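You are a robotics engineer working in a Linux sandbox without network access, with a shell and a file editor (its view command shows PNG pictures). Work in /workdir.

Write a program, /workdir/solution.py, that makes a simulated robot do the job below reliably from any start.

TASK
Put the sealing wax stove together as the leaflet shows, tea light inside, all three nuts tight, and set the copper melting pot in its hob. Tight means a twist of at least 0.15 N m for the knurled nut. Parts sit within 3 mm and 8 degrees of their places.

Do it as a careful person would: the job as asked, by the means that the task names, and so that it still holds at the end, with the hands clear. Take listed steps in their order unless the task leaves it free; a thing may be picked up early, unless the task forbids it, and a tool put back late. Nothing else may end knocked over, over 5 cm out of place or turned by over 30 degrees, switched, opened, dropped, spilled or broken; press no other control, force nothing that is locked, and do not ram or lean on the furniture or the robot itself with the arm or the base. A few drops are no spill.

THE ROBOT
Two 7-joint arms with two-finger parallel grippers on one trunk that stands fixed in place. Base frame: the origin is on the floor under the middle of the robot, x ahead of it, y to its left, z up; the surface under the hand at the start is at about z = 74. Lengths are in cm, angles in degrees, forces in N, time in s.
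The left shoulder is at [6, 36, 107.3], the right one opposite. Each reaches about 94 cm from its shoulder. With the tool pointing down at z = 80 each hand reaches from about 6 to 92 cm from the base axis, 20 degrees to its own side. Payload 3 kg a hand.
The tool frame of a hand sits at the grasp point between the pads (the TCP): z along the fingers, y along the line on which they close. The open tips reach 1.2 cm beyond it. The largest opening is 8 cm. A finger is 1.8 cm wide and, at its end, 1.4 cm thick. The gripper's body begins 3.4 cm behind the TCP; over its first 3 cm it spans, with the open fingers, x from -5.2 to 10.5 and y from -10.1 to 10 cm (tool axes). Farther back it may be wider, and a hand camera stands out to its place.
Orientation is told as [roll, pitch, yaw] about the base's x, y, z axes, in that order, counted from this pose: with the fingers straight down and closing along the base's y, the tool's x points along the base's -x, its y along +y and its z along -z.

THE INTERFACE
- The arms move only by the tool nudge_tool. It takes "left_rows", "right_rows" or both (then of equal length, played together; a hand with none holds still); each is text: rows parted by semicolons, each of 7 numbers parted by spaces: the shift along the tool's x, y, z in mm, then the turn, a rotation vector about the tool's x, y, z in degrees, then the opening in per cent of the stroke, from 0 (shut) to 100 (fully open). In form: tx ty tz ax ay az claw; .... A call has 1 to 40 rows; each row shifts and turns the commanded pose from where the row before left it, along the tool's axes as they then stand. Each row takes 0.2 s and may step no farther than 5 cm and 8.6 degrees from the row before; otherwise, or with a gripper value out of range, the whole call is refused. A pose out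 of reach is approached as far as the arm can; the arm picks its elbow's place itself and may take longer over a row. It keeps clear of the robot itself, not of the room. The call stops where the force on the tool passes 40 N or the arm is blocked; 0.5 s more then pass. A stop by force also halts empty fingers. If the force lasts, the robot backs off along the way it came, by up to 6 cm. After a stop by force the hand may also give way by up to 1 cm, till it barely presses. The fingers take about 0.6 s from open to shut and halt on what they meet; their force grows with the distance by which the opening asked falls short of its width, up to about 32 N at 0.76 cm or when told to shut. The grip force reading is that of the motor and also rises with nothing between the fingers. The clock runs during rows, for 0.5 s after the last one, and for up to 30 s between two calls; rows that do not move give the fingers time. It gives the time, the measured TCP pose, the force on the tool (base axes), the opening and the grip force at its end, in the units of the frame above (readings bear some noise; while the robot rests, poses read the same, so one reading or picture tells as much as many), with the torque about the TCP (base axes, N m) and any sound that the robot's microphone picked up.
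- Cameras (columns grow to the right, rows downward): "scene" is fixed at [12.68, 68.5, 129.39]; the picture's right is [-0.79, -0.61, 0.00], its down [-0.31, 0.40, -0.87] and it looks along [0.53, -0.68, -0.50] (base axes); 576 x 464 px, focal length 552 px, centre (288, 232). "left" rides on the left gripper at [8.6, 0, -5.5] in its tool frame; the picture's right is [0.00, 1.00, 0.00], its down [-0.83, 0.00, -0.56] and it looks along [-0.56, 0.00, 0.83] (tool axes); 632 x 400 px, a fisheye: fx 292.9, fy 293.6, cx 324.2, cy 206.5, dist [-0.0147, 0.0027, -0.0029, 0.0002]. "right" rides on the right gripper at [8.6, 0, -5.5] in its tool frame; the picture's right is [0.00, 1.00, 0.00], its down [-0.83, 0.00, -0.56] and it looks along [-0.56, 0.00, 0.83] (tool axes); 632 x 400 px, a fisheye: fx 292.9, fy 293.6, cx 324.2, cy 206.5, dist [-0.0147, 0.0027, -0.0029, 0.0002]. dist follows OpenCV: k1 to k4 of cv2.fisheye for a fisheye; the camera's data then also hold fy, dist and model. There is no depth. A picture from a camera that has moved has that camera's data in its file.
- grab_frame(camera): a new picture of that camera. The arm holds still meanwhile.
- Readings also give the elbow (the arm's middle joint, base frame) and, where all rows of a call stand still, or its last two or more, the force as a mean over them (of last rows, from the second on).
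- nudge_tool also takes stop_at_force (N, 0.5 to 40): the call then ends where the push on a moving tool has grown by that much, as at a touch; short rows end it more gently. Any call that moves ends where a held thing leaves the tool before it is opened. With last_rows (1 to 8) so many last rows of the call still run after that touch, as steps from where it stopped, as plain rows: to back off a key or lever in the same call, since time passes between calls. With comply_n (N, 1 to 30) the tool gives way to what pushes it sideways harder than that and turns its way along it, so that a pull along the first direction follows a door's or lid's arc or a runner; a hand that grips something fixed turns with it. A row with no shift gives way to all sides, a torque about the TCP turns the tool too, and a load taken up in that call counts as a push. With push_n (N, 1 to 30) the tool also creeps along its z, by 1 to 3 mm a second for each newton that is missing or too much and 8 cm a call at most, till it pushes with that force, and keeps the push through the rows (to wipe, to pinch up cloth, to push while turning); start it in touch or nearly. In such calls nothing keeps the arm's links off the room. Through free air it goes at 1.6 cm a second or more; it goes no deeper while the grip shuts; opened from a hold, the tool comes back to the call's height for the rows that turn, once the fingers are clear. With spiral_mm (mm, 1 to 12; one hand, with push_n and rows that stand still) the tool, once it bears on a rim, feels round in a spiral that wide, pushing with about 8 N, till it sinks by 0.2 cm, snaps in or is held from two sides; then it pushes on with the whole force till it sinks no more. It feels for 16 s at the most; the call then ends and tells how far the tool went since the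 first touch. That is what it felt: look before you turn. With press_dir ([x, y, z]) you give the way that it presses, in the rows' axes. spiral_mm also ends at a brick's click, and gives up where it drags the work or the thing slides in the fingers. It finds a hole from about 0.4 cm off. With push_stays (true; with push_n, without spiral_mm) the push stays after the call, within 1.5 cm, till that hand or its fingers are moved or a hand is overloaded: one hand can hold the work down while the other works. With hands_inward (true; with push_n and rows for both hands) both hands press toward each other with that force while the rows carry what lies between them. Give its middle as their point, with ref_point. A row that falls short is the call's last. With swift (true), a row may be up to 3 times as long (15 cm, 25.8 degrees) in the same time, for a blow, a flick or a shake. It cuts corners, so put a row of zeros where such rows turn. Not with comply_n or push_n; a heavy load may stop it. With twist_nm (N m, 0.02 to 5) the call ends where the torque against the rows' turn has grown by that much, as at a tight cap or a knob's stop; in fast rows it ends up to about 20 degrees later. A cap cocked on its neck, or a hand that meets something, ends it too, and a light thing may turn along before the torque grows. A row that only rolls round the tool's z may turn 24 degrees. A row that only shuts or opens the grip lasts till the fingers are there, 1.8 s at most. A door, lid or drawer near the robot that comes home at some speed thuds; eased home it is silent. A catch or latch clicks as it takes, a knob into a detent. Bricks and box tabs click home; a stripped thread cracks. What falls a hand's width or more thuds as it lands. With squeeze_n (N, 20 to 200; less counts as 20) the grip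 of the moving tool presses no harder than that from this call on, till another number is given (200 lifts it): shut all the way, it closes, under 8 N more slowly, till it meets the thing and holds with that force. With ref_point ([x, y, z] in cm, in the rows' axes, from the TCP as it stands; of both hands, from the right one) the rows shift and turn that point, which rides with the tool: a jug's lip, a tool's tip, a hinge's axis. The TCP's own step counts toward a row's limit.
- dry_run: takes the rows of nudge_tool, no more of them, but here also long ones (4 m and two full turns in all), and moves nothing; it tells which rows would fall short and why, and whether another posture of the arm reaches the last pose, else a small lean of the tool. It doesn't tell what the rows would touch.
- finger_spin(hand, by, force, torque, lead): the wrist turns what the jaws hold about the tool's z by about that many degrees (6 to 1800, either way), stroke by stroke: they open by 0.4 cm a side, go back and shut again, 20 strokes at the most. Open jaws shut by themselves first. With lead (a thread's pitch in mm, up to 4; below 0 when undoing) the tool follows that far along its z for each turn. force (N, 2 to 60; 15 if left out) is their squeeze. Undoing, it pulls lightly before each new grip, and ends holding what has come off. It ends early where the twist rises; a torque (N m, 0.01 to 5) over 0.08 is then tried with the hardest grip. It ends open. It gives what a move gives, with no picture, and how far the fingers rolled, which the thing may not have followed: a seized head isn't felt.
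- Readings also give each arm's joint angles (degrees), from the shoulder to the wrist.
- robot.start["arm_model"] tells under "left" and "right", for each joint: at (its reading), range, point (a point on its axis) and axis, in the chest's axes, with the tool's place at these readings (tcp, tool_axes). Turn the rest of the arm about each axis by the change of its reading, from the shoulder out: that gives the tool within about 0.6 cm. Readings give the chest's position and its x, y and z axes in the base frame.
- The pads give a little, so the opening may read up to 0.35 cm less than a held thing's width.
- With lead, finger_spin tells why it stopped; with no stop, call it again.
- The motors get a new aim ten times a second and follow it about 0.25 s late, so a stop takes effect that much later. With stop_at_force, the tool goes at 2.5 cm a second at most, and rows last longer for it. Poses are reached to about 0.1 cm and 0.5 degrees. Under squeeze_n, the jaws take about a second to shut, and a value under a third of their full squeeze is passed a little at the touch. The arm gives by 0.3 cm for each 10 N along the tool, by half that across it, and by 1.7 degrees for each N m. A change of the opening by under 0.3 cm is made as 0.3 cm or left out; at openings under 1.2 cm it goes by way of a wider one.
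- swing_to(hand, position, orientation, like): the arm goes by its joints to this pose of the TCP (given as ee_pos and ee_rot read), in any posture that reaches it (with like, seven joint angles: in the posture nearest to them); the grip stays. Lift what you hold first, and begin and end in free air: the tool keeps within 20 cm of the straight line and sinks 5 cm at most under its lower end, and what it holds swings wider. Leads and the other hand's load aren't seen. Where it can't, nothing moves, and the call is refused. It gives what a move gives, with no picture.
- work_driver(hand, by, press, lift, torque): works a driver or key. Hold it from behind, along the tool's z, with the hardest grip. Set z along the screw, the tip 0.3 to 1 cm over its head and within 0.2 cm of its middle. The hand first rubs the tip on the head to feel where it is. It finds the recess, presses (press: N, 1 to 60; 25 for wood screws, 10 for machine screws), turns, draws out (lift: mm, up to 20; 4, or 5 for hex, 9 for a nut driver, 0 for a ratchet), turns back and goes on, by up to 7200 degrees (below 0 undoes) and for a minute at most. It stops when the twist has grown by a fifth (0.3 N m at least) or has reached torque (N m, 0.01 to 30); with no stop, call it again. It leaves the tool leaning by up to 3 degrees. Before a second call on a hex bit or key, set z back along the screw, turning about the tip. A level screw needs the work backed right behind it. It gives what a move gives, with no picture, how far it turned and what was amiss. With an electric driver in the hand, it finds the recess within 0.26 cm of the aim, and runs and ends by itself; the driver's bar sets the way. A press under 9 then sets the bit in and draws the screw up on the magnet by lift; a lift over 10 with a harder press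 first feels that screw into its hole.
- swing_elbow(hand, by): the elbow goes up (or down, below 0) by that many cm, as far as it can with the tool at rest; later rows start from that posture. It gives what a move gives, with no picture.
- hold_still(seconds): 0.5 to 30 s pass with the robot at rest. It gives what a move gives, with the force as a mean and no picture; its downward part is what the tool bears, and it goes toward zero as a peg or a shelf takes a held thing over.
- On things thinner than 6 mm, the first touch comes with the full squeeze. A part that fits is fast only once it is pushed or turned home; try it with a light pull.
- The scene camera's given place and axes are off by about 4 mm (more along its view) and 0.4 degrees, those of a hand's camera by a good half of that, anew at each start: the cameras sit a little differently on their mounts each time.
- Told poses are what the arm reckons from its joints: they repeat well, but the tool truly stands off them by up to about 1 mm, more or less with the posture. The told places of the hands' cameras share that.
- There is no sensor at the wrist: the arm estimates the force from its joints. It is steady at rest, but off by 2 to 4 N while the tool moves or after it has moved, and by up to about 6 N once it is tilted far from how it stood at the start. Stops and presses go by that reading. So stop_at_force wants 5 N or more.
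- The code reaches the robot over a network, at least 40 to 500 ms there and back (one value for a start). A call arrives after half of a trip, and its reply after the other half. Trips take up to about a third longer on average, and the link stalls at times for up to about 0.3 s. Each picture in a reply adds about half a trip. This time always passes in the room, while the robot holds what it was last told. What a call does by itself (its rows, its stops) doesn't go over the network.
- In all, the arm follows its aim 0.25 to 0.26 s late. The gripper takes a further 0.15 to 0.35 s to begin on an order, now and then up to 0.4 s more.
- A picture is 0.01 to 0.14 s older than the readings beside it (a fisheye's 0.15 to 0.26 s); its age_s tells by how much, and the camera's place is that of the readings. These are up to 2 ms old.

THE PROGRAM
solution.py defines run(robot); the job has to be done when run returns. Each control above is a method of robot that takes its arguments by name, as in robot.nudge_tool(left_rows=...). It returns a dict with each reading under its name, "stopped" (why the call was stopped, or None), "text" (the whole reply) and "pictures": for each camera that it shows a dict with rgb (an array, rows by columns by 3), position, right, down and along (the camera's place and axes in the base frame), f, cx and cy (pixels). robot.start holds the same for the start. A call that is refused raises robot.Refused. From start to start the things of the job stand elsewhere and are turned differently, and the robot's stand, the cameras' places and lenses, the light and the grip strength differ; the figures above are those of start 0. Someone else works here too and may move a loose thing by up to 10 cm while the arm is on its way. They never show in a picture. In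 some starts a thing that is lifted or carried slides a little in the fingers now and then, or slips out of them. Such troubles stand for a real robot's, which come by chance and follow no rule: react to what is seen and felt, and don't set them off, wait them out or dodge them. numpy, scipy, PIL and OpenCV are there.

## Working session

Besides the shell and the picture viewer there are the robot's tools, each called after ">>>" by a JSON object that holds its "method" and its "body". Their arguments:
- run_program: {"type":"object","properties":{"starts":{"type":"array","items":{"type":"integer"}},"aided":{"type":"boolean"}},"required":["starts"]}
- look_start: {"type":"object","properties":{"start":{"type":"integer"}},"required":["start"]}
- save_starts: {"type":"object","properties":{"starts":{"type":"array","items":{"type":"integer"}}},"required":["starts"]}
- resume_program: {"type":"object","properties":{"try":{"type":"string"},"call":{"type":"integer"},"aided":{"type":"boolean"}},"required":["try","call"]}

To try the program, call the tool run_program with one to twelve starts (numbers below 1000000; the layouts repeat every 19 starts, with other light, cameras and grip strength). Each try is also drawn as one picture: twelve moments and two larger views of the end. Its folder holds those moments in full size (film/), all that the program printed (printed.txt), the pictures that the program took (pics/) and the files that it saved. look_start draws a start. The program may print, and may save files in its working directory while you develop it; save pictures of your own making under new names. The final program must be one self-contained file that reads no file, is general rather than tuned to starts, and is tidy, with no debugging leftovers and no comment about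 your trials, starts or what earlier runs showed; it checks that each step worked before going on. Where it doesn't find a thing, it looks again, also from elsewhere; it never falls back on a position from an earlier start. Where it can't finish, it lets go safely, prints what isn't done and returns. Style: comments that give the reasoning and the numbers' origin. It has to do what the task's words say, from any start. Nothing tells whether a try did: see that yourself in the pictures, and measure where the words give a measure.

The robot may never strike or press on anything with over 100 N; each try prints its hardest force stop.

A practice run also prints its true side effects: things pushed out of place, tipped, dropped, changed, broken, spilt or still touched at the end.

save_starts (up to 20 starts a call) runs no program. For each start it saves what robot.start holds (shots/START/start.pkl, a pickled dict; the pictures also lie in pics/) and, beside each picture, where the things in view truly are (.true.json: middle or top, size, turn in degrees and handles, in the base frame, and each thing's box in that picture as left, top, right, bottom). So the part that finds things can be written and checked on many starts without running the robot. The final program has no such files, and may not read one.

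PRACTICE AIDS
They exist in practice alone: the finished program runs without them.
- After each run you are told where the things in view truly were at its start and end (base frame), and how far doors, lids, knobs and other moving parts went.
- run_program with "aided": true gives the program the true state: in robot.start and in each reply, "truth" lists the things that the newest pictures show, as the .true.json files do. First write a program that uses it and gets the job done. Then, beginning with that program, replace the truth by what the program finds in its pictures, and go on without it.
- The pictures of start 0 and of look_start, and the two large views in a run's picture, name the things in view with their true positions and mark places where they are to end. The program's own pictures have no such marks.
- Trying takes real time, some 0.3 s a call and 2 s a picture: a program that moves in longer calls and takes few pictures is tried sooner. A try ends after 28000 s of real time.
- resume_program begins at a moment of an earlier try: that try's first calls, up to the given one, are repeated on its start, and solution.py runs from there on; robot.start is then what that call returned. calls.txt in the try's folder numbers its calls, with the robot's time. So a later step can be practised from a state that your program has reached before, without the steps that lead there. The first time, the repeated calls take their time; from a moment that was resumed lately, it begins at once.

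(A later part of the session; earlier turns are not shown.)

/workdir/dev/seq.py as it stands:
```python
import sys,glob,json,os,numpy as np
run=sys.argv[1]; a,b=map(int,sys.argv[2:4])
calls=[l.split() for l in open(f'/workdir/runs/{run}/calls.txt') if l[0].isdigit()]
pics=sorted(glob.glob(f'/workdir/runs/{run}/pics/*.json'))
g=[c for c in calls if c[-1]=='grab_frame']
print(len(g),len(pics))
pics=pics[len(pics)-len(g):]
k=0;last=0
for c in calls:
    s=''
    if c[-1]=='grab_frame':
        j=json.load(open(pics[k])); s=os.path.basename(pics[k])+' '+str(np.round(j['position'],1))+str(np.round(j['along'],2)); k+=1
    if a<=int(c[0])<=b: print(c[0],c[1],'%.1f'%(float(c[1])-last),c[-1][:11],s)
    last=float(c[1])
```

>>> {"method": "run_program", "body": {"starts": [91,92,93,94,95,96,97,98,99,100,101,102]}}

```text
start 91: the program ran to its end; ended at 529 s after 326 calls; force stops 0; side effects: stove pillar on the floor; picture: runs/052_start91/film.png
truly, at the start (base frame, cm): stove base middle [72.8, 3.9, 79.0], turned 13.0 degrees; tea light middle [54.4, -20.1, 75.5], turned -90.0 degrees; brass pillar middle [54.2, 32.0, 77.2], turned 90.0 degrees; brass pillar middle [57.7, 2.8, 77.2], turned 126.0 degrees; brass pillar middle [71.9, 14.4, 77.2], turned -143.0 degrees; hob plate middle [62.5, 18.6, 76.5], turned -89.0 degrees; copper melting pot middle [61.4, -25.6, 76.2], turned -162.0 degrees; knurled nut middle [71.7, -9.2, 75.6], turned 164.0 degrees; knurled nut middle [78.5, -16.2, 75.6], turned -41.0 degrees; knurled nut middle [77.5, -26.0, 75.6], turned -28.0 degrees; stove work board middle [68.9, 0.8, 75.1], turned -89.0 degrees
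truly, at the end (base frame, cm): stove base middle [61.3, -7.9, 79.0], turned 15.0 degrees; tea light middle [61.3, -7.9, 77.4], turned -60.0 degrees; brass pillar middle [48.7, 34.3, 0.6], turned 104.0 degrees; brass pillar middle [60.2, -3.5, 79.4], turned 127.0 degrees; brass pillar middle [58.0, -11.2, 79.4], turned -171.0 degrees; hob plate middle [62.5, 18.6, 76.5], turned -89.0 degrees; copper melting pot middle [61.4, -25.6, 76.2], turned -162.0 degrees; knurled nut middle [71.7, -9.2, 75.6], turned 164.0 degrees; knurled nut middle [78.5, -16.2, 75.6], turned -41.0 degrees; knurled nut middle [77.5, -26.0, 75.6], turned -28.0 degrees
pillar 3: the part slipped out of the fingers
pillar 3: no pillar is to be seen
pillar 3: no pillar is to be seen
pillar 3: no pillar is to be seen
pillar 3: no pillar is to be seen
pillar 3: no pillar is to be seen
Not done: pillar 3, hob plate, nut 1, running down nut 1, nut 2, running down nut 2, nut 3, running down nut 3, tightening nut 1, tightening nut 2, tightening nut 3, melting pot

start 92: the program ran to its end; ended at 700 s after 305 calls; force stops 0; side effects: none; picture: runs/052_start92/film.png
truly, at the start (base frame, cm): stove base middle [58.3, -0.4, 79.0], turned -151.0 degrees; tea light middle [69.3, -28.5, 75.7], turned 178.0 degrees; brass pillar middle [75.7, 9.3, 77.2], turned -153.0 degrees; brass pillar middle [51.4, 25.1, 76.3], turned -132.0 degrees; brass pillar middle [79.6, 6.7, 77.2], turned 139.0 degrees; hob plate middle [63.0, 17.0, 76.5], turned -90.0 degrees; copper melting pot middle [77.7, -26.4, 76.2], turned 121.0 degrees; knurled nut middle [75.4, -7.6, 75.6], turned -18.0 degrees; knurled nut middle [70.8, -34.8, 75.6], turned -41.0 degrees; knurled nut middle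 [65.2, -19.6, 75.6], turned -74.0 degrees; stove work board middle [69.0, -1.0, 75.1], turned -90.0 degrees
truly, at the end (base frame, cm): stove base middle [61.3, -1.0, 79.0], turned -151.0 degrees; tea light middle [61.3, -1.0, 77.4], turned -168.0 degrees; brass pillar middle [63.6, 2.9, 79.4], turned -168.0 degrees; brass pillar middle [51.4, 25.1, 76.3], turned -132.0 degrees; brass pillar middle [80.3, 9.6, 75.5], turned 169.0 degrees; hob plate middle [63.0, 17.0, 76.5], turned -90.0 degrees; copper melting pot middle [77.7, -26.4, 76.2], turned 121.0 degrees; knurled nut middle [75.4, -7.6, 75.6], turned -18.0 degrees; knurled nut middle [70.8, -34.8, 75.6], turned -42.0 degrees; knurled nut middle [65.2, -19.6, 75.6], turned -75.0 degrees
pillar 2: the part slipped out of the fingers
pillar 2: the pillar cannot be gripped where it lies
pillar 2: the pillar cannot be gripped where it lies
pillar 2: the pillar cannot be gripped where it lies
pillar 2: the pillar cannot be gripped where it lies
pillar 2: the pillar cannot be gripped where it lies
Not done: pillar 2, pillar 3, hob plate, nut 1, running down nut 1, nut 2, running down nut 2, nut 3, running down nut 3, tightening nut 1, tightening nut 2, tightening nut 3, melting pot

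start 93: the program ran to its end; ended at 1427 s after 745 calls; force stops 0; side effects: none; picture: runs/052_start93/film.png
truly, at the start (base frame, cm): stove base middle [79.1, 9.6, 79.0], turned 176.0 degrees; tea light middle [57.4, -34.8, 75.7], turned -136.0 degrees; brass pillar middle [51.0, 21.8, 76.3], turned 70.0 degrees; brass pillar middle [66.6, -0.2, 77.2], turned 51.0 degrees; brass pillar middle [74.1, 25.8, 77.2], turned -64.0 degrees; hob plate middle [63.0, 12.0, 76.5], turned -90.0 degrees; copper melting pot middle [74.5, -35.7, 76.2], turned -78.0 degrees; knurled nut middle [69.2, -11.1, 75.6], turned 97.0 degrees; knurled nut middle [62.6, -23.9, 75.6], turned 77.0 degrees; knurled nut middle [57.8, -40.3, 75.6], turned -85.0 degrees; stove work board middle [69.0, -6.0, 75.1], turned -90.0 degrees
truly, at the end (base frame, cm): stove base middle [61.6, -10.7, 79.0], turned 176.0 degrees; tea light middle [61.6, -10.6, 77.4], turned 145.0 degrees; brass pillar middle [57.7, -8.1, 79.4], turned 38.0 degrees; brass pillar middle [65.7, -8.6, 79.4], turned 53.0 degrees; brass pillar middle [61.3, -15.2, 79.4], turned -95.0 degrees; hob plate middle [61.5, -10.6, 81.9], turned -64.0 degrees; copper melting pot middle [61.6, -10.7, 82.5], turned -49.0 degrees; knurled nut middle [57.8, -8.1, 82.8], turned -36.0 degrees; knurled nut middle [65.7, -8.7, 82.8], turned 20.0 degrees; knurled nut middle [61.2, -15.3, 82.8], turned -91.0 degrees; stove work board middle [69.1, -6.0, 75.1], turned -90.0 degrees
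nut 3: the nut has been moved
melting pot: the part slipped out of the fingers
The stove is built.

start 94: the program ran to its end; ended at 1213 s after 705 calls; force stops 0; side effects: none; picture: runs/052_start94/film.png
truly, at the start (base frame, cm): stove base middle [76.0, -9.6, 79.0], turned -164.0 degrees; tea light middle [75.4, -36.0, 75.7], turned 102.0 degrees; brass pillar middle [51.3, 17.9, 76.3], turned -53.0 degrees; brass pillar middle [80.1, 6.9, 77.2], turned 95.0 degrees; brass pillar middle [67.3, 26.3, 77.2], turned 110.0 degrees; hob plate middle [63.1, 10.0, 76.5], turned -90.0 degrees; copper melting pot middle [62.2, -24.4, 76.2], turned 58.0 degrees; knurled nut middle [53.5, 3.1, 74.9], turned 14.0 degrees; knurled nut middle [73.7, -28.6, 75.6], turned -36.0 degrees; knurled nut middle [56.2, -34.3, 75.6], turned -172.0 degrees; stove work board middle [69.2, -8.0, 75.1], turned -90.0 degrees
truly, at the end (base frame, cm): stove base middle [61.7, -7.3, 79.0], turned -172.0 degrees; tea light middle [61.7, -7.3, 77.4], turned 80.0 degrees; brass pillar middle [57.5, -5.6, 79.4], turned -89.0 degrees; brass pillar middle [65.3, -4.5, 79.4], turned 74.0 degrees; brass pillar middle [62.2, -11.8, 79.4], turned 70.0 degrees; hob plate middle [61.7, -7.4, 81.9], turned -52.0 degrees; copper melting pot middle [61.6, -7.4, 82.5], turned 51.0 degrees; knurled nut middle [65.3, -4.5, 82.8], turned 38.0 degrees; knurled nut middle [57.4, -5.6, 82.8], turned -44.0 degrees; knurled nut middle [62.3, -11.9, 82.8], turned -178.0 degrees; stove work board middle [69.3, -7.9, 75.1], turned -90.0 degrees
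The stove is built.

start 95: the program ran to its end; ended at 1191 s after 727 calls; force stops 0; side effects: none; picture: runs/052_start95/film.png
truly, at the start (base frame, cm): stove base middle [72.6, 2.4, 79.0], turned 97.0 degrees; tea light middle [55.0, -32.3, 75.5], turned -132.0 degrees; brass pillar middle [76.3, 22.7, 77.2], turned -6.0 degrees; brass pillar middle [61.6, 5.4, 77.2], turned 179.0 degrees; brass pillar middle [57.6, 37.5, 77.2], turned -109.0 degrees; hob plate middle [63.1, 19.1, 76.5], turned -89.0 degrees; copper melting pot middle [59.7, -17.9, 76.2], turned -150.0 degrees; knurled nut middle [67.6, -10.2, 75.6], turned -79.0 degrees; knurled nut middle [60.9, -30.1, 75.6], turned -116.0 degrees; knurled nut middle [75.3, -28.0, 75.6], turned -55.0 degrees; stove work board middle [69.5, 1.2, 75.1], turned -89.0 degrees
truly, at the end (base frame, cm): stove base middle [70.6, 0.6, 79.0], turned 93.0 degrees; tea light middle [70.6, 0.7, 77.4], turned 139.0 degrees; brass pillar middle [66.0, 0.4, 79.4], turned -23.0 degrees; brass pillar middle [72.7, 4.7, 79.4], turned 169.0 degrees; brass pillar middle [73.1, -3.2, 79.4], turned -145.0 degrees; hob plate middle [70.6, 0.6, 81.9], turned -147.0 degrees; copper melting pot middle [70.6, 0.7, 82.5], turned -162.0 degrees; knurled nut middle [72.7, 4.7, 82.8], turned -148.0 degrees; knurled nut middle [73.1, -3.2, 82.8], turned -107.0 degrees; knurled nut middle [66.0, 0.4, 82.8], turned -48.0 degrees
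The stove is built.

start 96: the program ran to its end; ended at 1211 s after 657 calls; force stops 0; side effects: none; picture: runs/052_start96/film.png
truly, at the start (base frame, cm): stove base middle [82.7, 0.0, 79.0], turned 61.0 degrees; tea light middle [66.4, -19.4, 75.7], turned -94.0 degrees; brass pillar middle [79.8, 28.3, 77.2], turned 77.0 degrees; brass pillar middle [84.0, 25.5, 77.2], turned -50.0 degrees; brass pillar middle [79.8, 13.7, 77.2], turned -103.0 degrees; hob plate middle [69.5, 22.8, 76.5], turned -94.0 degrees; copper melting pot middle [78.9, -19.0, 76.2], turned -101.0 degrees; knurled nut middle [67.0, -2.6, 75.6], turned 128.0 degrees; knurled nut middle [59.8, -28.0, 75.6], turned 150.0 degrees; knurled nut middle [67.4, -12.0, 75.6], turned -154.0 degrees; stove work board middle [74.3, 4.4, 75.1], turned -94.0 degrees
truly, at the end (base frame, cm): stove base middle [66.5, 1.1, 79.0], turned 54.0 degrees; tea light middle [66.6, 1.1, 77.4], turned -24.0 degrees; brass pillar middle [66.1, -3.5, 79.4], turned 37.0 degrees; brass pillar middle [62.9, 3.7, 79.4], turned -67.0 degrees; brass pillar middle [70.7, 3.0, 79.4], turned -124.0 degrees; hob plate middle [66.5, 1.1, 81.9], turned -66.0 degrees; copper melting pot middle [66.5, 1.0, 82.5], turned -92.0 degrees; knurled nut middle [62.8, 3.7, 82.8], turned 32.0 degrees; knurled nut middle [66.1, -3.5, 82.8], turned 134.0 degrees; knurled nut middle [70.7, 2.9, 82.8], turned 139.0 degrees
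The stove is built.

start 97: the program ran to its end; ended at 1141 s after 640 calls; force stops 0; side effects: none; picture: runs/052_start97/film.png
truly, at the start (base frame, cm): stove base middle [65.5, 5.6, 79.0], turned 50.0 degrees; tea light middle [71.7, -30.3, 75.7], turned 9.0 degrees; brass pillar middle [57.6, 30.2, 76.3], turned -99.0 degrees; brass pillar middle [81.6, 5.7, 77.2], turned -96.0 degrees; brass pillar middle [68.1, 40.2, 77.2], turned 103.0 degrees; hob plate middle [68.0, 22.0, 76.5], turned -90.0 degrees; copper melting pot middle [78.0, -16.7, 76.2], turned 76.0 degrees; knurled nut middle [82.6, -10.3, 75.6], turned -81.0 degrees; knurled nut middle [81.0, -22.7, 75.6], turned -136.0 degrees; knurled nut middle [67.4, -17.3, 75.6], turned -147.0 degrees; stove work board middle [74.0, 4.0, 75.1], turned -90.0 degrees
truly, at the end (base frame, cm): stove base middle [65.7, 5.4, 79.0], turned 54.0 degrees; tea light middle [65.7, 5.4, 77.4], turned 78.0 degrees; brass pillar middle [62.0, 8.1, 79.4], turned -132.0 degrees; brass pillar middle [69.9, 7.2, 79.4], turned -97.0 degrees; brass pillar middle [65.2, 0.8, 79.4], turned 77.0 degrees; hob plate middle [65.6, 5.3, 81.9], turned -67.0 degrees; copper melting pot middle [65.7, 5.4, 82.5], turned 84.0 degrees; knurled nut middle [62.0, 8.1, 82.8], turned -79.0 degrees; knurled nut middle [65.2, 0.8, 82.8], turned -119.0 degrees; knurled nut middle [69.9, 7.2, 82.8], turned -160.0 degrees
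tea light: the tea light has been moved
The stove is built.

start 98: the program ran to its end; ended at 1144 s after 736 calls; force stops 0; side effects: none; picture: runs/052_start98/film.png
truly, at the start (base frame, cm): stove base middle [64.9, -9.7, 79.0], turned 78.0 degrees; tea light middle [63.2, -44.0, 75.7], turned -90.0 degrees; brass pillar middle [72.1, 11.3, 77.2], turned -115.0 degrees; brass pillar middle [59.3, 15.2, 77.2], turned -16.0 degrees; brass pillar middle [53.6, 13.1, 76.3], turned 172.0 degrees; hob plate middle [63.3, 5.4, 76.5], turned -90.0 degrees; copper melting pot middle [73.2, -47.0, 76.2], turned 96.0 degrees; knurled nut middle [64.9, -24.4, 75.6], turned -136.0 degrees; knurled nut middle [63.5, -30.8, 75.6], turned 17.0 degrees; knurled nut middle [76.8, -29.6, 75.6], turned -164.0 degrees; stove work board middle [69.4, -12.6, 75.1], turned -90.0 degrees
truly, at the end (base frame, cm): stove base middle [61.8, -11.9, 79.0], turned 76.0 degrees; tea light middle [61.8, -11.9, 77.4], turned -89.0 degrees; brass pillar middle [65.0, -8.5, 79.4], turned -140.0 degrees; brass pillar middle [63.1, -16.3, 79.4], turned -34.0 degrees; brass pillar middle [57.4, -10.8, 79.4], turned 157.0 degrees; hob plate middle [61.9, -11.9, 81.9], turned -44.0 degrees; copper melting pot middle [61.9, -11.9, 82.5], turned 97.0 degrees; knurled nut middle [65.0, -8.6, 82.8], turned 159.0 degrees; knurled nut middle [57.4, -10.8, 82.8], turned 26.0 degrees; knurled nut middle [63.1, -16.3, 82.8], turned -169.0 degrees; stove work board middle [69.5, -12.6, 75.1], turned -90.0 degrees; blue tape gun middle [71.3, 65.7, 76.9], turned 5.0 degrees
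The stove is built.

start 99: the program ran to its end; ended at 1444 s after 897 calls; force stops 0; side effects: none; picture: runs/052_start99/film.png
truly, at the start (base frame, cm): stove base middle [67.8, -5.6, 79.0], turned 38.0 degrees; tea light middle [75.2, -37.5, 75.7], turned -121.0 degrees; brass pillar middle [66.4, 28.7, 77.2], turned -155.0 degrees; brass pillar middle [78.8, 11.0, 77.2], turned -93.0 degrees; brass pillar middle [60.4, 26.5, 77.2], turned 101.0 degrees; hob plate middle [63.0, 12.0, 76.5], turned -90.0 degrees; copper melting pot middle [62.6, -41.0, 76.2], turned -63.0 degrees; knurled nut middle [79.5, -19.4, 75.6], turned -92.0 degrees; knurled nut middle [53.8, -36.3, 75.1], turned 14.0 degrees; knurled nut middle [62.1, -26.7, 75.6], turned -3.0 degrees; stove work board middle [69.0, -6.0, 75.1], turned -90.0 degrees
truly, at the end (base frame, cm): stove base middle [61.5, -5.6, 79.0], turned 35.0 degrees; tea light middle [61.5, -5.6, 77.4], turned -53.0 degrees; brass pillar middle [59.5, -9.8, 79.4], turned 154.0 degrees; brass pillar middle [66.0, -5.1, 79.4], turned -101.0 degrees; brass pillar middle [58.8, -1.9, 79.4], turned 70.0 degrees; hob plate middle [61.4, -5.6, 81.9], turned -84.0 degrees; copper melting pot middle [61.5, -5.5, 82.5], turned -57.0 degrees; knurled nut middle [58.8, -1.8, 82.8], turned -104.0 degrees; knurled nut middle [59.6, -9.7, 82.8], turned 38.0 degrees; knurled nut middle [66.0, -5.1, 82.8], turned -17.0 degrees; stove work board middle [69.1, -6.0, 75.1], turned -90.0 degrees
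pillar 1: the part slipped out of the fingers
pillar 3: the part slipped out of the fingers
nut 3: the part slipped out of the fingers
The stove is built.

start 100: the program ran to its end; ended at 1194 s after 662 calls; force stops 0; side effects: none; picture: runs/052_start100/film.png
truly, at the start (base frame, cm): stove base middle [78.1, 0.6, 79.0], turned -109.0 degrees; tea light middle [70.5, -20.9, 75.7], turned 127.0 degrees; brass pillar middle [75.4, 30.4, 77.2], turned 98.0 degrees; brass pillar middle [51.6, 32.7, 76.3], turned 39.0 degrees; brass pillar middle [61.5, -1.8, 77.2], turned 103.0 degrees; hob plate middle [63.0, 17.0, 76.5], turned -90.0 degrees; copper melting pot middle [72.9, -32.2, 76.2], turned -71.0 degrees; knurled nut middle [64.3, -11.3, 75.6], turned 110.0 degrees; knurled nut middle [60.7, -19.9, 75.6], turned 152.0 degrees; knurled nut middle [72.8, -26.3, 75.6], turned 177.0 degrees; stove work board middle [69.0, -1.0, 75.1], turned -90.0 degrees
truly, at the end (base frame, cm): stove base middle [71.1, -0.1, 79.0], turned -117.0 degrees; tea light middle [71.1, -0.2, 77.4], turned 169.0 degrees; brass pillar middle [67.3, -2.6, 79.4], turned 62.0 degrees; brass pillar middle [75.3, -2.2, 79.4], turned 1.0 degrees; brass pillar middle [70.8, 4.4, 79.4], turned 93.0 degrees; hob plate middle [71.1, -0.2, 81.9], turned 3.0 degrees; copper melting pot middle [71.2, -0.2, 82.5], turned -39.0 degrees; knurled nut middle [70.9, 4.5, 82.8], turned 61.0 degrees; knurled nut middle [67.3, -2.6, 82.8], turned 131.0 degrees; knurled nut middle [75.2, -2.2, 82.8], turned 111.0 degrees
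The stove is built.

start 101: the program ran to its end; ended at 1306 s after 744 calls; force stops 0; side effects: none; picture: runs/052_start101/film.png
truly, at the start (base frame, cm): stove base middle [63.5, 8.4, 79.0], turned -92.0 degrees; tea light middle [68.0, -23.9, 75.7], turned -24.0 degrees; brass pillar middle [79.9, 24.1, 77.2], turned -164.0 degrees; brass pillar middle [75.2, 5.0, 77.2], turned -119.0 degrees; brass pillar middle [51.6, 5.4, 76.3], turned -150.0 degrees; hob plate middle [65.0, 26.3, 76.5], turned -92.0 degrees; copper melting pot middle [75.2, -16.5, 76.2], turned -13.0 degrees; knurled nut middle [67.2, -6.5, 75.6], turned 39.0 degrees; knurled nut middle [55.3, -17.5, 75.6], turned 52.0 degrees; knurled nut middle [58.2, -27.3, 75.6], turned 62.0 degrees; stove work board middle [70.3, 8.1, 75.1], turned -92.0 degrees
truly, at the end (base frame, cm): stove base middle [63.7, 8.2, 79.0], turned -95.0 degrees; tea light middle [63.8, 8.2, 77.4], turned 15.0 degrees; brass pillar middle [68.3, 7.8, 79.4], turned 175.0 degrees; brass pillar middle [61.8, 12.3, 79.4], turned -93.0 degrees; brass pillar middle [61.1, 4.5, 79.4], turned -168.0 degrees; hob plate middle [63.8, 8.1, 81.9], turned -95.0 degrees; copper melting pot middle [63.7, 8.1, 82.5], turned 27.0 degrees; knurled nut middle [61.8, 12.4, 82.8], turned 161.0 degrees; knurled nut middle [61.1, 4.4, 82.8], turned 34.0 degrees; knurled nut middle [68.3, 7.8, 82.8], turned 44.0 degrees; stove work board middle [70.3, 8.1, 75.1], turned -92.0 degrees
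nut 1: the part slipped out of the fingers
nut 1: the part slipped out of the fingers
The stove is built.

start 102: the program ran to its end; ended at 1055 s after 602 calls; force stops 0; side effects: none; picture: runs/052_start102/film.png
truly, at the start (base frame, cm): stove base middle [67.2, 4.0, 79.0], turned -90.0 degrees; tea light middle [59.8, -12.7, 75.7], turned 153.0 degrees; brass pillar middle [84.1, 11.9, 77.2], turned 110.0 degrees; brass pillar middle [58.6, 29.4, 76.3], turned 156.0 degrees; brass pillar middle [78.5, 32.5, 77.2], turned -105.0 degrees; hob plate middle [68.0, 22.0, 76.5], turned -90.0 degrees; copper melting pot middle [80.3, -25.2, 76.2], turned 61.0 degrees; knurled nut middle [71.0, -5.8, 75.6], turned 65.0 degrees; knurled nut middle [70.9, -27.9, 75.6], turned -168.0 degrees; knurled nut middle [82.5, -18.9, 75.6], turned 117.0 degrees
truly, at the end (base frame, cm): stove base middle [67.3, 3.9, 79.0], turned -98.0 degrees; tea light middle [67.3, 3.9, 77.4], turned 174.0 degrees; brass pillar middle [71.8, 3.3, 79.4], turned 78.0 degrees; brass pillar middle [65.6, 8.2, 79.4], turned 118.0 degrees; brass pillar middle [64.5, 0.3, 79.4], turned -149.0 degrees; hob plate middle [67.2, 3.9, 81.9], turned -99.0 degrees; copper melting pot middle [67.3, 3.9, 82.5], turned 37.0 degrees; knurled nut middle [71.8, 3.3, 82.8], turned -56.0 degrees; knurled nut middle [64.4, 0.3, 82.8], turned 179.0 degrees; knurled nut middle [65.6, 8.2, 82.8], turned 73.0 degrees
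The stove is built.
```

```bash
cd /workdir && ls runs/052_start92 runs/052_start92/film | head -30; for s in 91 92; do python dev/seq.py 052_start$s 0 0 | head -1; done; python dev/seq.py 052_start91 225 275 | cut -c1-110
```

```text
runs/052_start92:
calls.txt
film
film.png
pics
printed.txt
solution.py

runs/052_start92/film:
00_0s.png
01_26s.png
02_59s.png
03_103s.png
04_131s.png
05_166s.png
06_224s.png
07_280s.png
08_345s.png
09_438s.png
10_588s.png
11_700s.png
100 103
99 102
100 103
225 345.4 1.8 nudge_tool 
226 346.8 1.4 nudge_tool 
227 346.9 0.1 grab_frame 261_right.json [ 47.5 -36.  107.4][ 0.56  0.   -0.83]
228 349.1 2.2 nudge_tool 
229 349.2 0.1 grab_frame 263_left.json [ 47.4   7.9 107.4][ 0.56  0.   -0.83]
230 360.3 11.1 nudge_tool 
231 362.8 2.5 nudge_tool 
232 362.9 0.1 grab_frame 266_right.json [54.5 -6.4 97.5][ 0.55 -0.13 -0.83]
233 365.9 3.0 nudge_tool 
234 366.0 0.1 grab_frame 269_right.json [ 58.6 -14.5  97.5][ 0.22  0.52 -0.82]
235 368.2 2.2 nudge_tool 
236 368.3 0.1 grab_frame 271_right.json [ 55.3 -11.5  97.5][ 0.48  0.29 -0.83]
237 371.5 3.2 nudge_tool 
238 371.6 0.1 grab_frame 273_right.json [ 64.  -14.6  97.5][-0.21  0.52 -0.83]
239 373.3 1.7 nudge_tool 
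240 373.3 0.0 grab_frame 275_left.json [ 50.7  31.7 107.3][ 0.55  0.14 -0.83]
241 374.2 0.9 swing_elbow 
242 377.0 2.8 nudge_tool 
243 379.0 2.0 nudge_tool 
244 379.0 0.0 grab_frame 279_right.json [ 50.8 -12.3 107.4][ 0.55  0.14 -0.83]
245 381.1 2.1 nudge_tool 
246 382.4 1.3 nudge_tool 
247 382.5 0.1 grab_frame 282_right.json [ 51.  -34.3 107.6][ 0.54  0.15 -0.83]
248 384.7 2.2 nudge_tool 
249 384.7 0.0 grab_frame 284_left.json [ 50.8   9.6 107.4][ 0.54  0.15 -0.83]
250 394.0 9.3 nudge_tool 
251 396.6 2.6 nudge_tool 
252 396.6 0.0 grab_frame 288_right.json [54.6 -6.4 97.5][ 0.55 -0.13 -0.83]
253 399.9 3.3 nudge_tool 
254 399.9 0.0 grab_frame 290_right.json [ 58.6 -14.5  97.5][ 0.22  0.51 -0.83]
255 401.1 1.2 swing_elbow 
256 403.0 1.9 nudge_tool 
257 403.1 0.1 grab_frame 293_right.json [ 55.4 -11.6  97.5][ 0.48  0.3  -0.83]
258 406.3 3.2 nudge_tool 
259 406.4 0.1 grab_frame 295_right.json [ 64.  -14.5  97.6][-0.21  0.52 -0.83]
260 408.3 1.9 nudge_tool 
261 408.3 0.0 grab_frame 297_left.json [ 44.7  28.  107.4][ 0.54 -0.14 -0.83]
262 409.2 0.9 swing_elbow 
263 411.6 2.4 nudge_tool 
264 413.8 2.2 nudge_tool 
265 415.5 1.7 nudge_tool 
266 415.6 0.1 grab_frame 303_right.json [ 44.8 -15.8 107.4][ 0.54 -0.14 -0.83]
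267 417.4 1.8 nudge_tool 
268 419.0 1.6 nudge_tool 
269 419.1 0.1 grab_frame 306_right.json [ 44.8 -37.9 107.6][ 0.54 -0.14 -0.83]
270 421.3 2.2 nudge_tool 
271 421.3 0.0 grab_frame 308_left.json [ 44.5   6.1 107.3][ 0.54 -0.15 -0.83]
272 432.9 11.6 nudge_tool 
273 435.7 2.8 nudge_tool 
274 435.8 0.1 grab_frame 311_right.json [54.4 -6.4 97.4][ 0.55 -0.13 -0.83]
275 438.8 3.0 nudge_tool 
```

View /workdir/runs/052_start92/film.png

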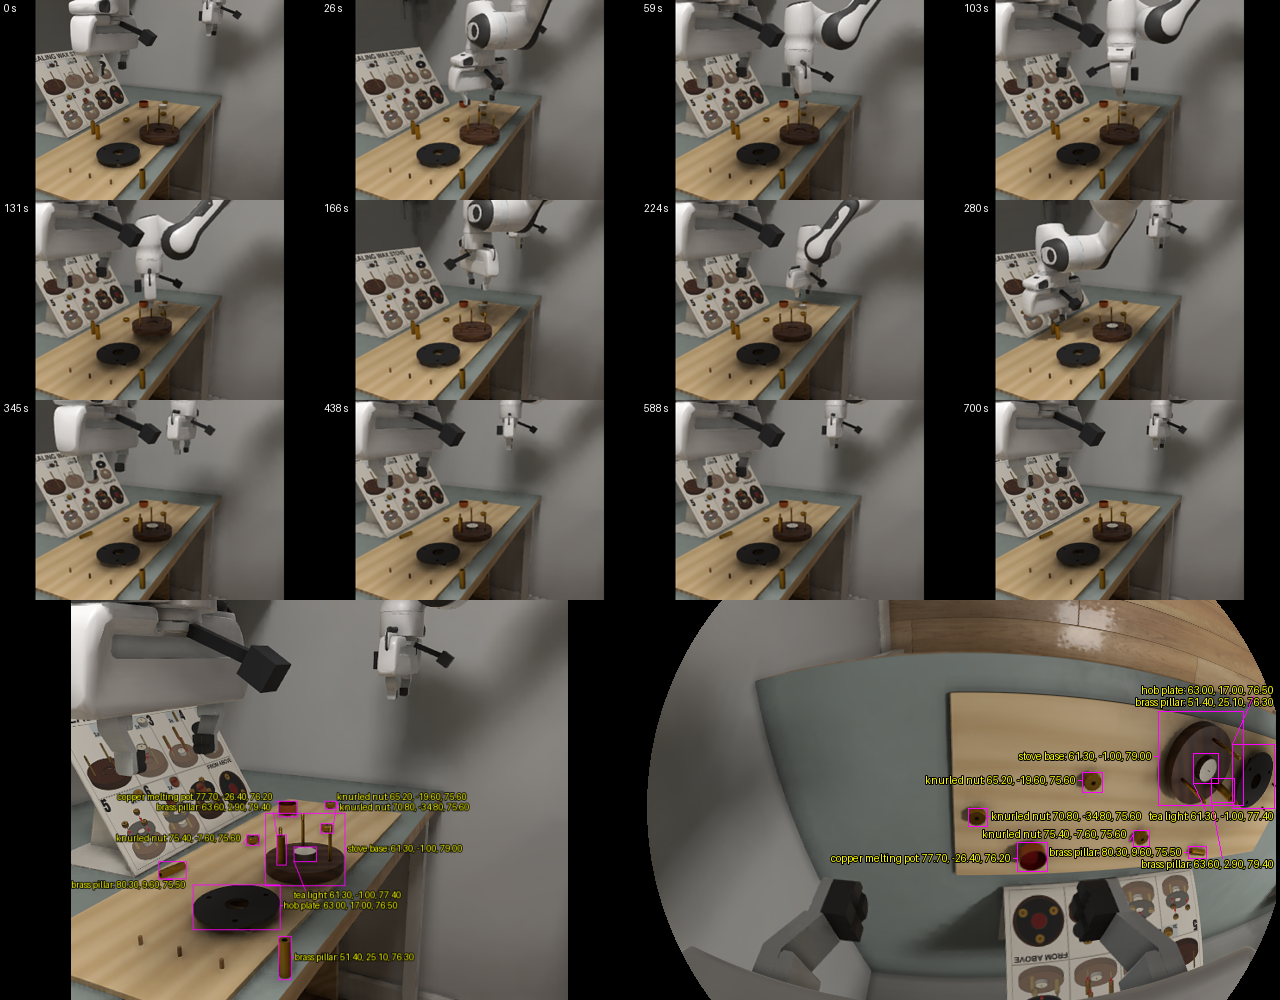

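View /workdir/runs/052_start91/film.png

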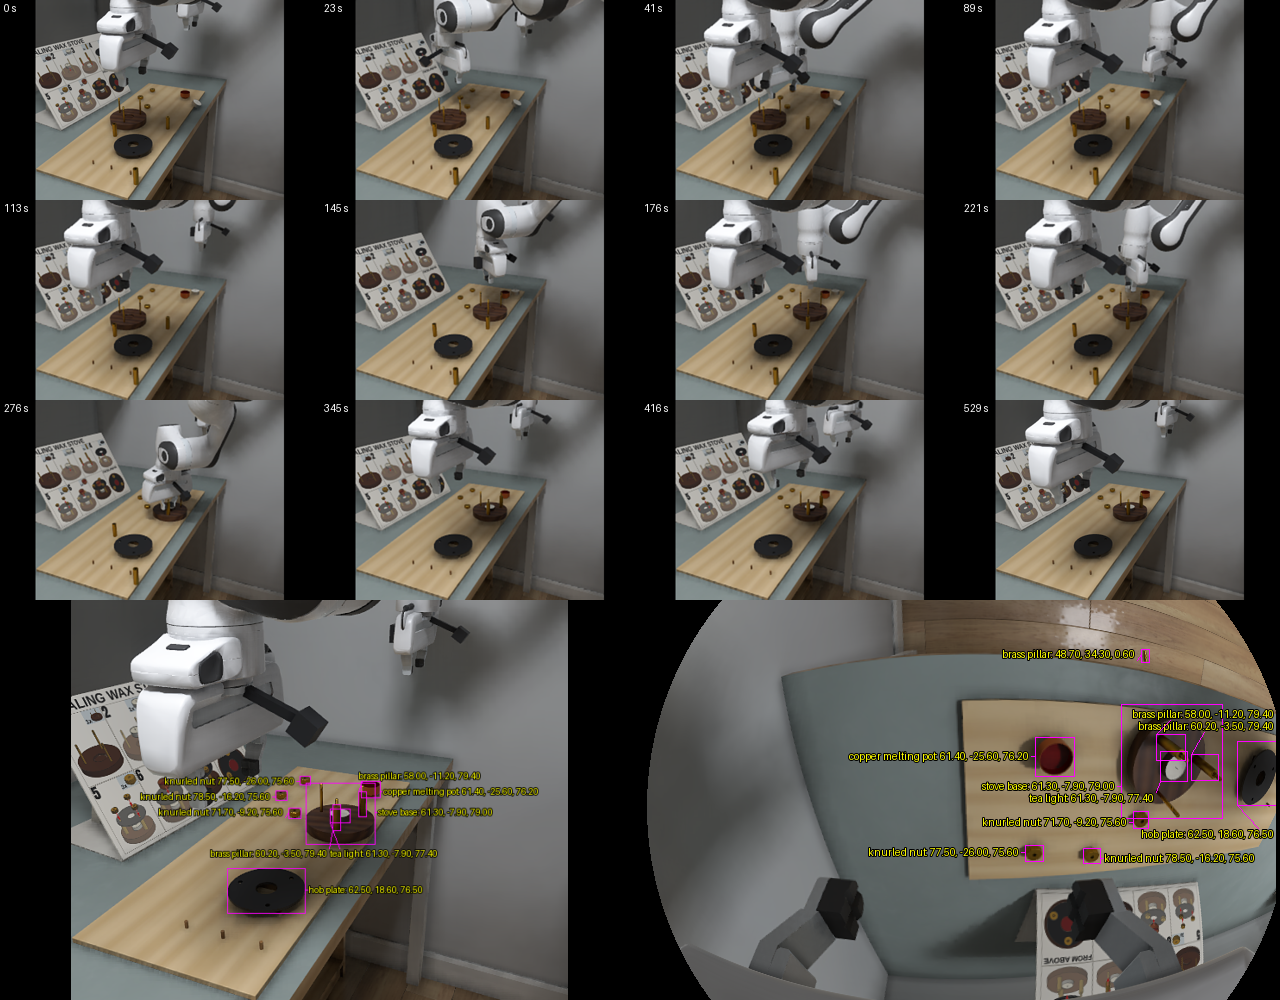

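```bash
cd /workdir && sed -n 38,100p src/b_vision.py; grep -n "GRIPS\[" src/e_job.py
```

```text
        return Part(self.kind, pos, axes, self.drums, self.holes)

    def close_up(self):
        """From near by, in the hand's shadow, a tea light shows as a plain cup with its lip."""
        return Part(self.kind, self.pos, self.axes, [Drum("any", 1.85, 0, 1.65)]) if self.kind == "tea light" else self

    def point(self, local):
        return self.pos + np.asarray(local, float) @ self.axes.T

    def local(self, points):
        return (points - self.pos) @ self.axes

    def within(self, origin, axes):
        """The same part, told in another frame."""
        return self.placed((self.pos - origin) @ axes, axes.T @ self.axes)

    def carried(self, origin, axes):
        """The inverse of within."""
        return self.placed(origin + axes @ self.pos, axes @ self.axes)

    @property
    def middle(self):
        return self.point(UP * self.height / 2)

    @property
    def foot(self):
        """The point under its middle that is level with its lowest edge."""
        lean = np.sin(np.radians(self.tilt))
        return at_height(self.middle, min(self.point(UP * z)[2] - d.r * lean for d in self.drums for z in (d.z0, d.z1)))

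    @property
    def tilt(self):
        return np.degrees(np.arccos(np.clip(self.axes[2, 2], -1, 1)))

    @property
    def yaw(self):
        return bearing(self.axes[:, 0])

    def columns(self):
        """Upright columns (x, y, top, radius) that enclose the part."""
        lean = np.sin(np.radians(self.tilt))
        return [(*(self.point((d.x, d.y, z)) + UP * d.r * lean), d.r)
                for d in self.drums for z in np.linspace(d.z1, d.z0, 1 if self.tilt < 10 else 4)]

    def fills(self, views):
        """How well the colour inside its outline fits its material."""
        drum = self.drums[0]
        points = self.point(0.6 * drum.r * heading(np.arange(0.0, 360.0, 30.0)) + UP * drum.z1)
        return plan_view(views, drum.stuff, points).mean()

    def outline(self, eye):
        """The edges seen from the eye: points, tangents, outward directions and materials."""
        eye = self.local(eye)
        spacing = np.linalg.norm(eye) / 120      # about 2.5 pixels
        pieces = []

        def rim(shape, z):
            ring = heading(np.linspace(0, 360, int(np.clip(6.28 * shape.r / spacing, 14, 120)), endpoint=False))
            return (shape.x, shape.y, z) + shape.r * ring, np.cross(UP, ring), ring

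        def add(owner, stuff, points, along, out):
            seen = ~self.hides(eye, points, owner, stuff)
            pieces.append((points[seen], along[seen], out[seen], np.full(seen.sum(), stuff, object)))
210:        grip, obstacles, options = GRIPS[part.kind], self.obstacles(but=part), []
233:        grip = GRIPS[part.kind]
255:        if self.held and abs(self.holder.opening - GRIPS[self.held.kind].width) > 0.3:
299:        opening = GRIPS[self.held.kind].opening
357:            grasp = self.choose_grasp(arm, part, GRIPS[kind].pitches) if part.tilt < 8 else None
511:        if abs(arm.opening - GRIPS["nut"].width) > 0.3:
```

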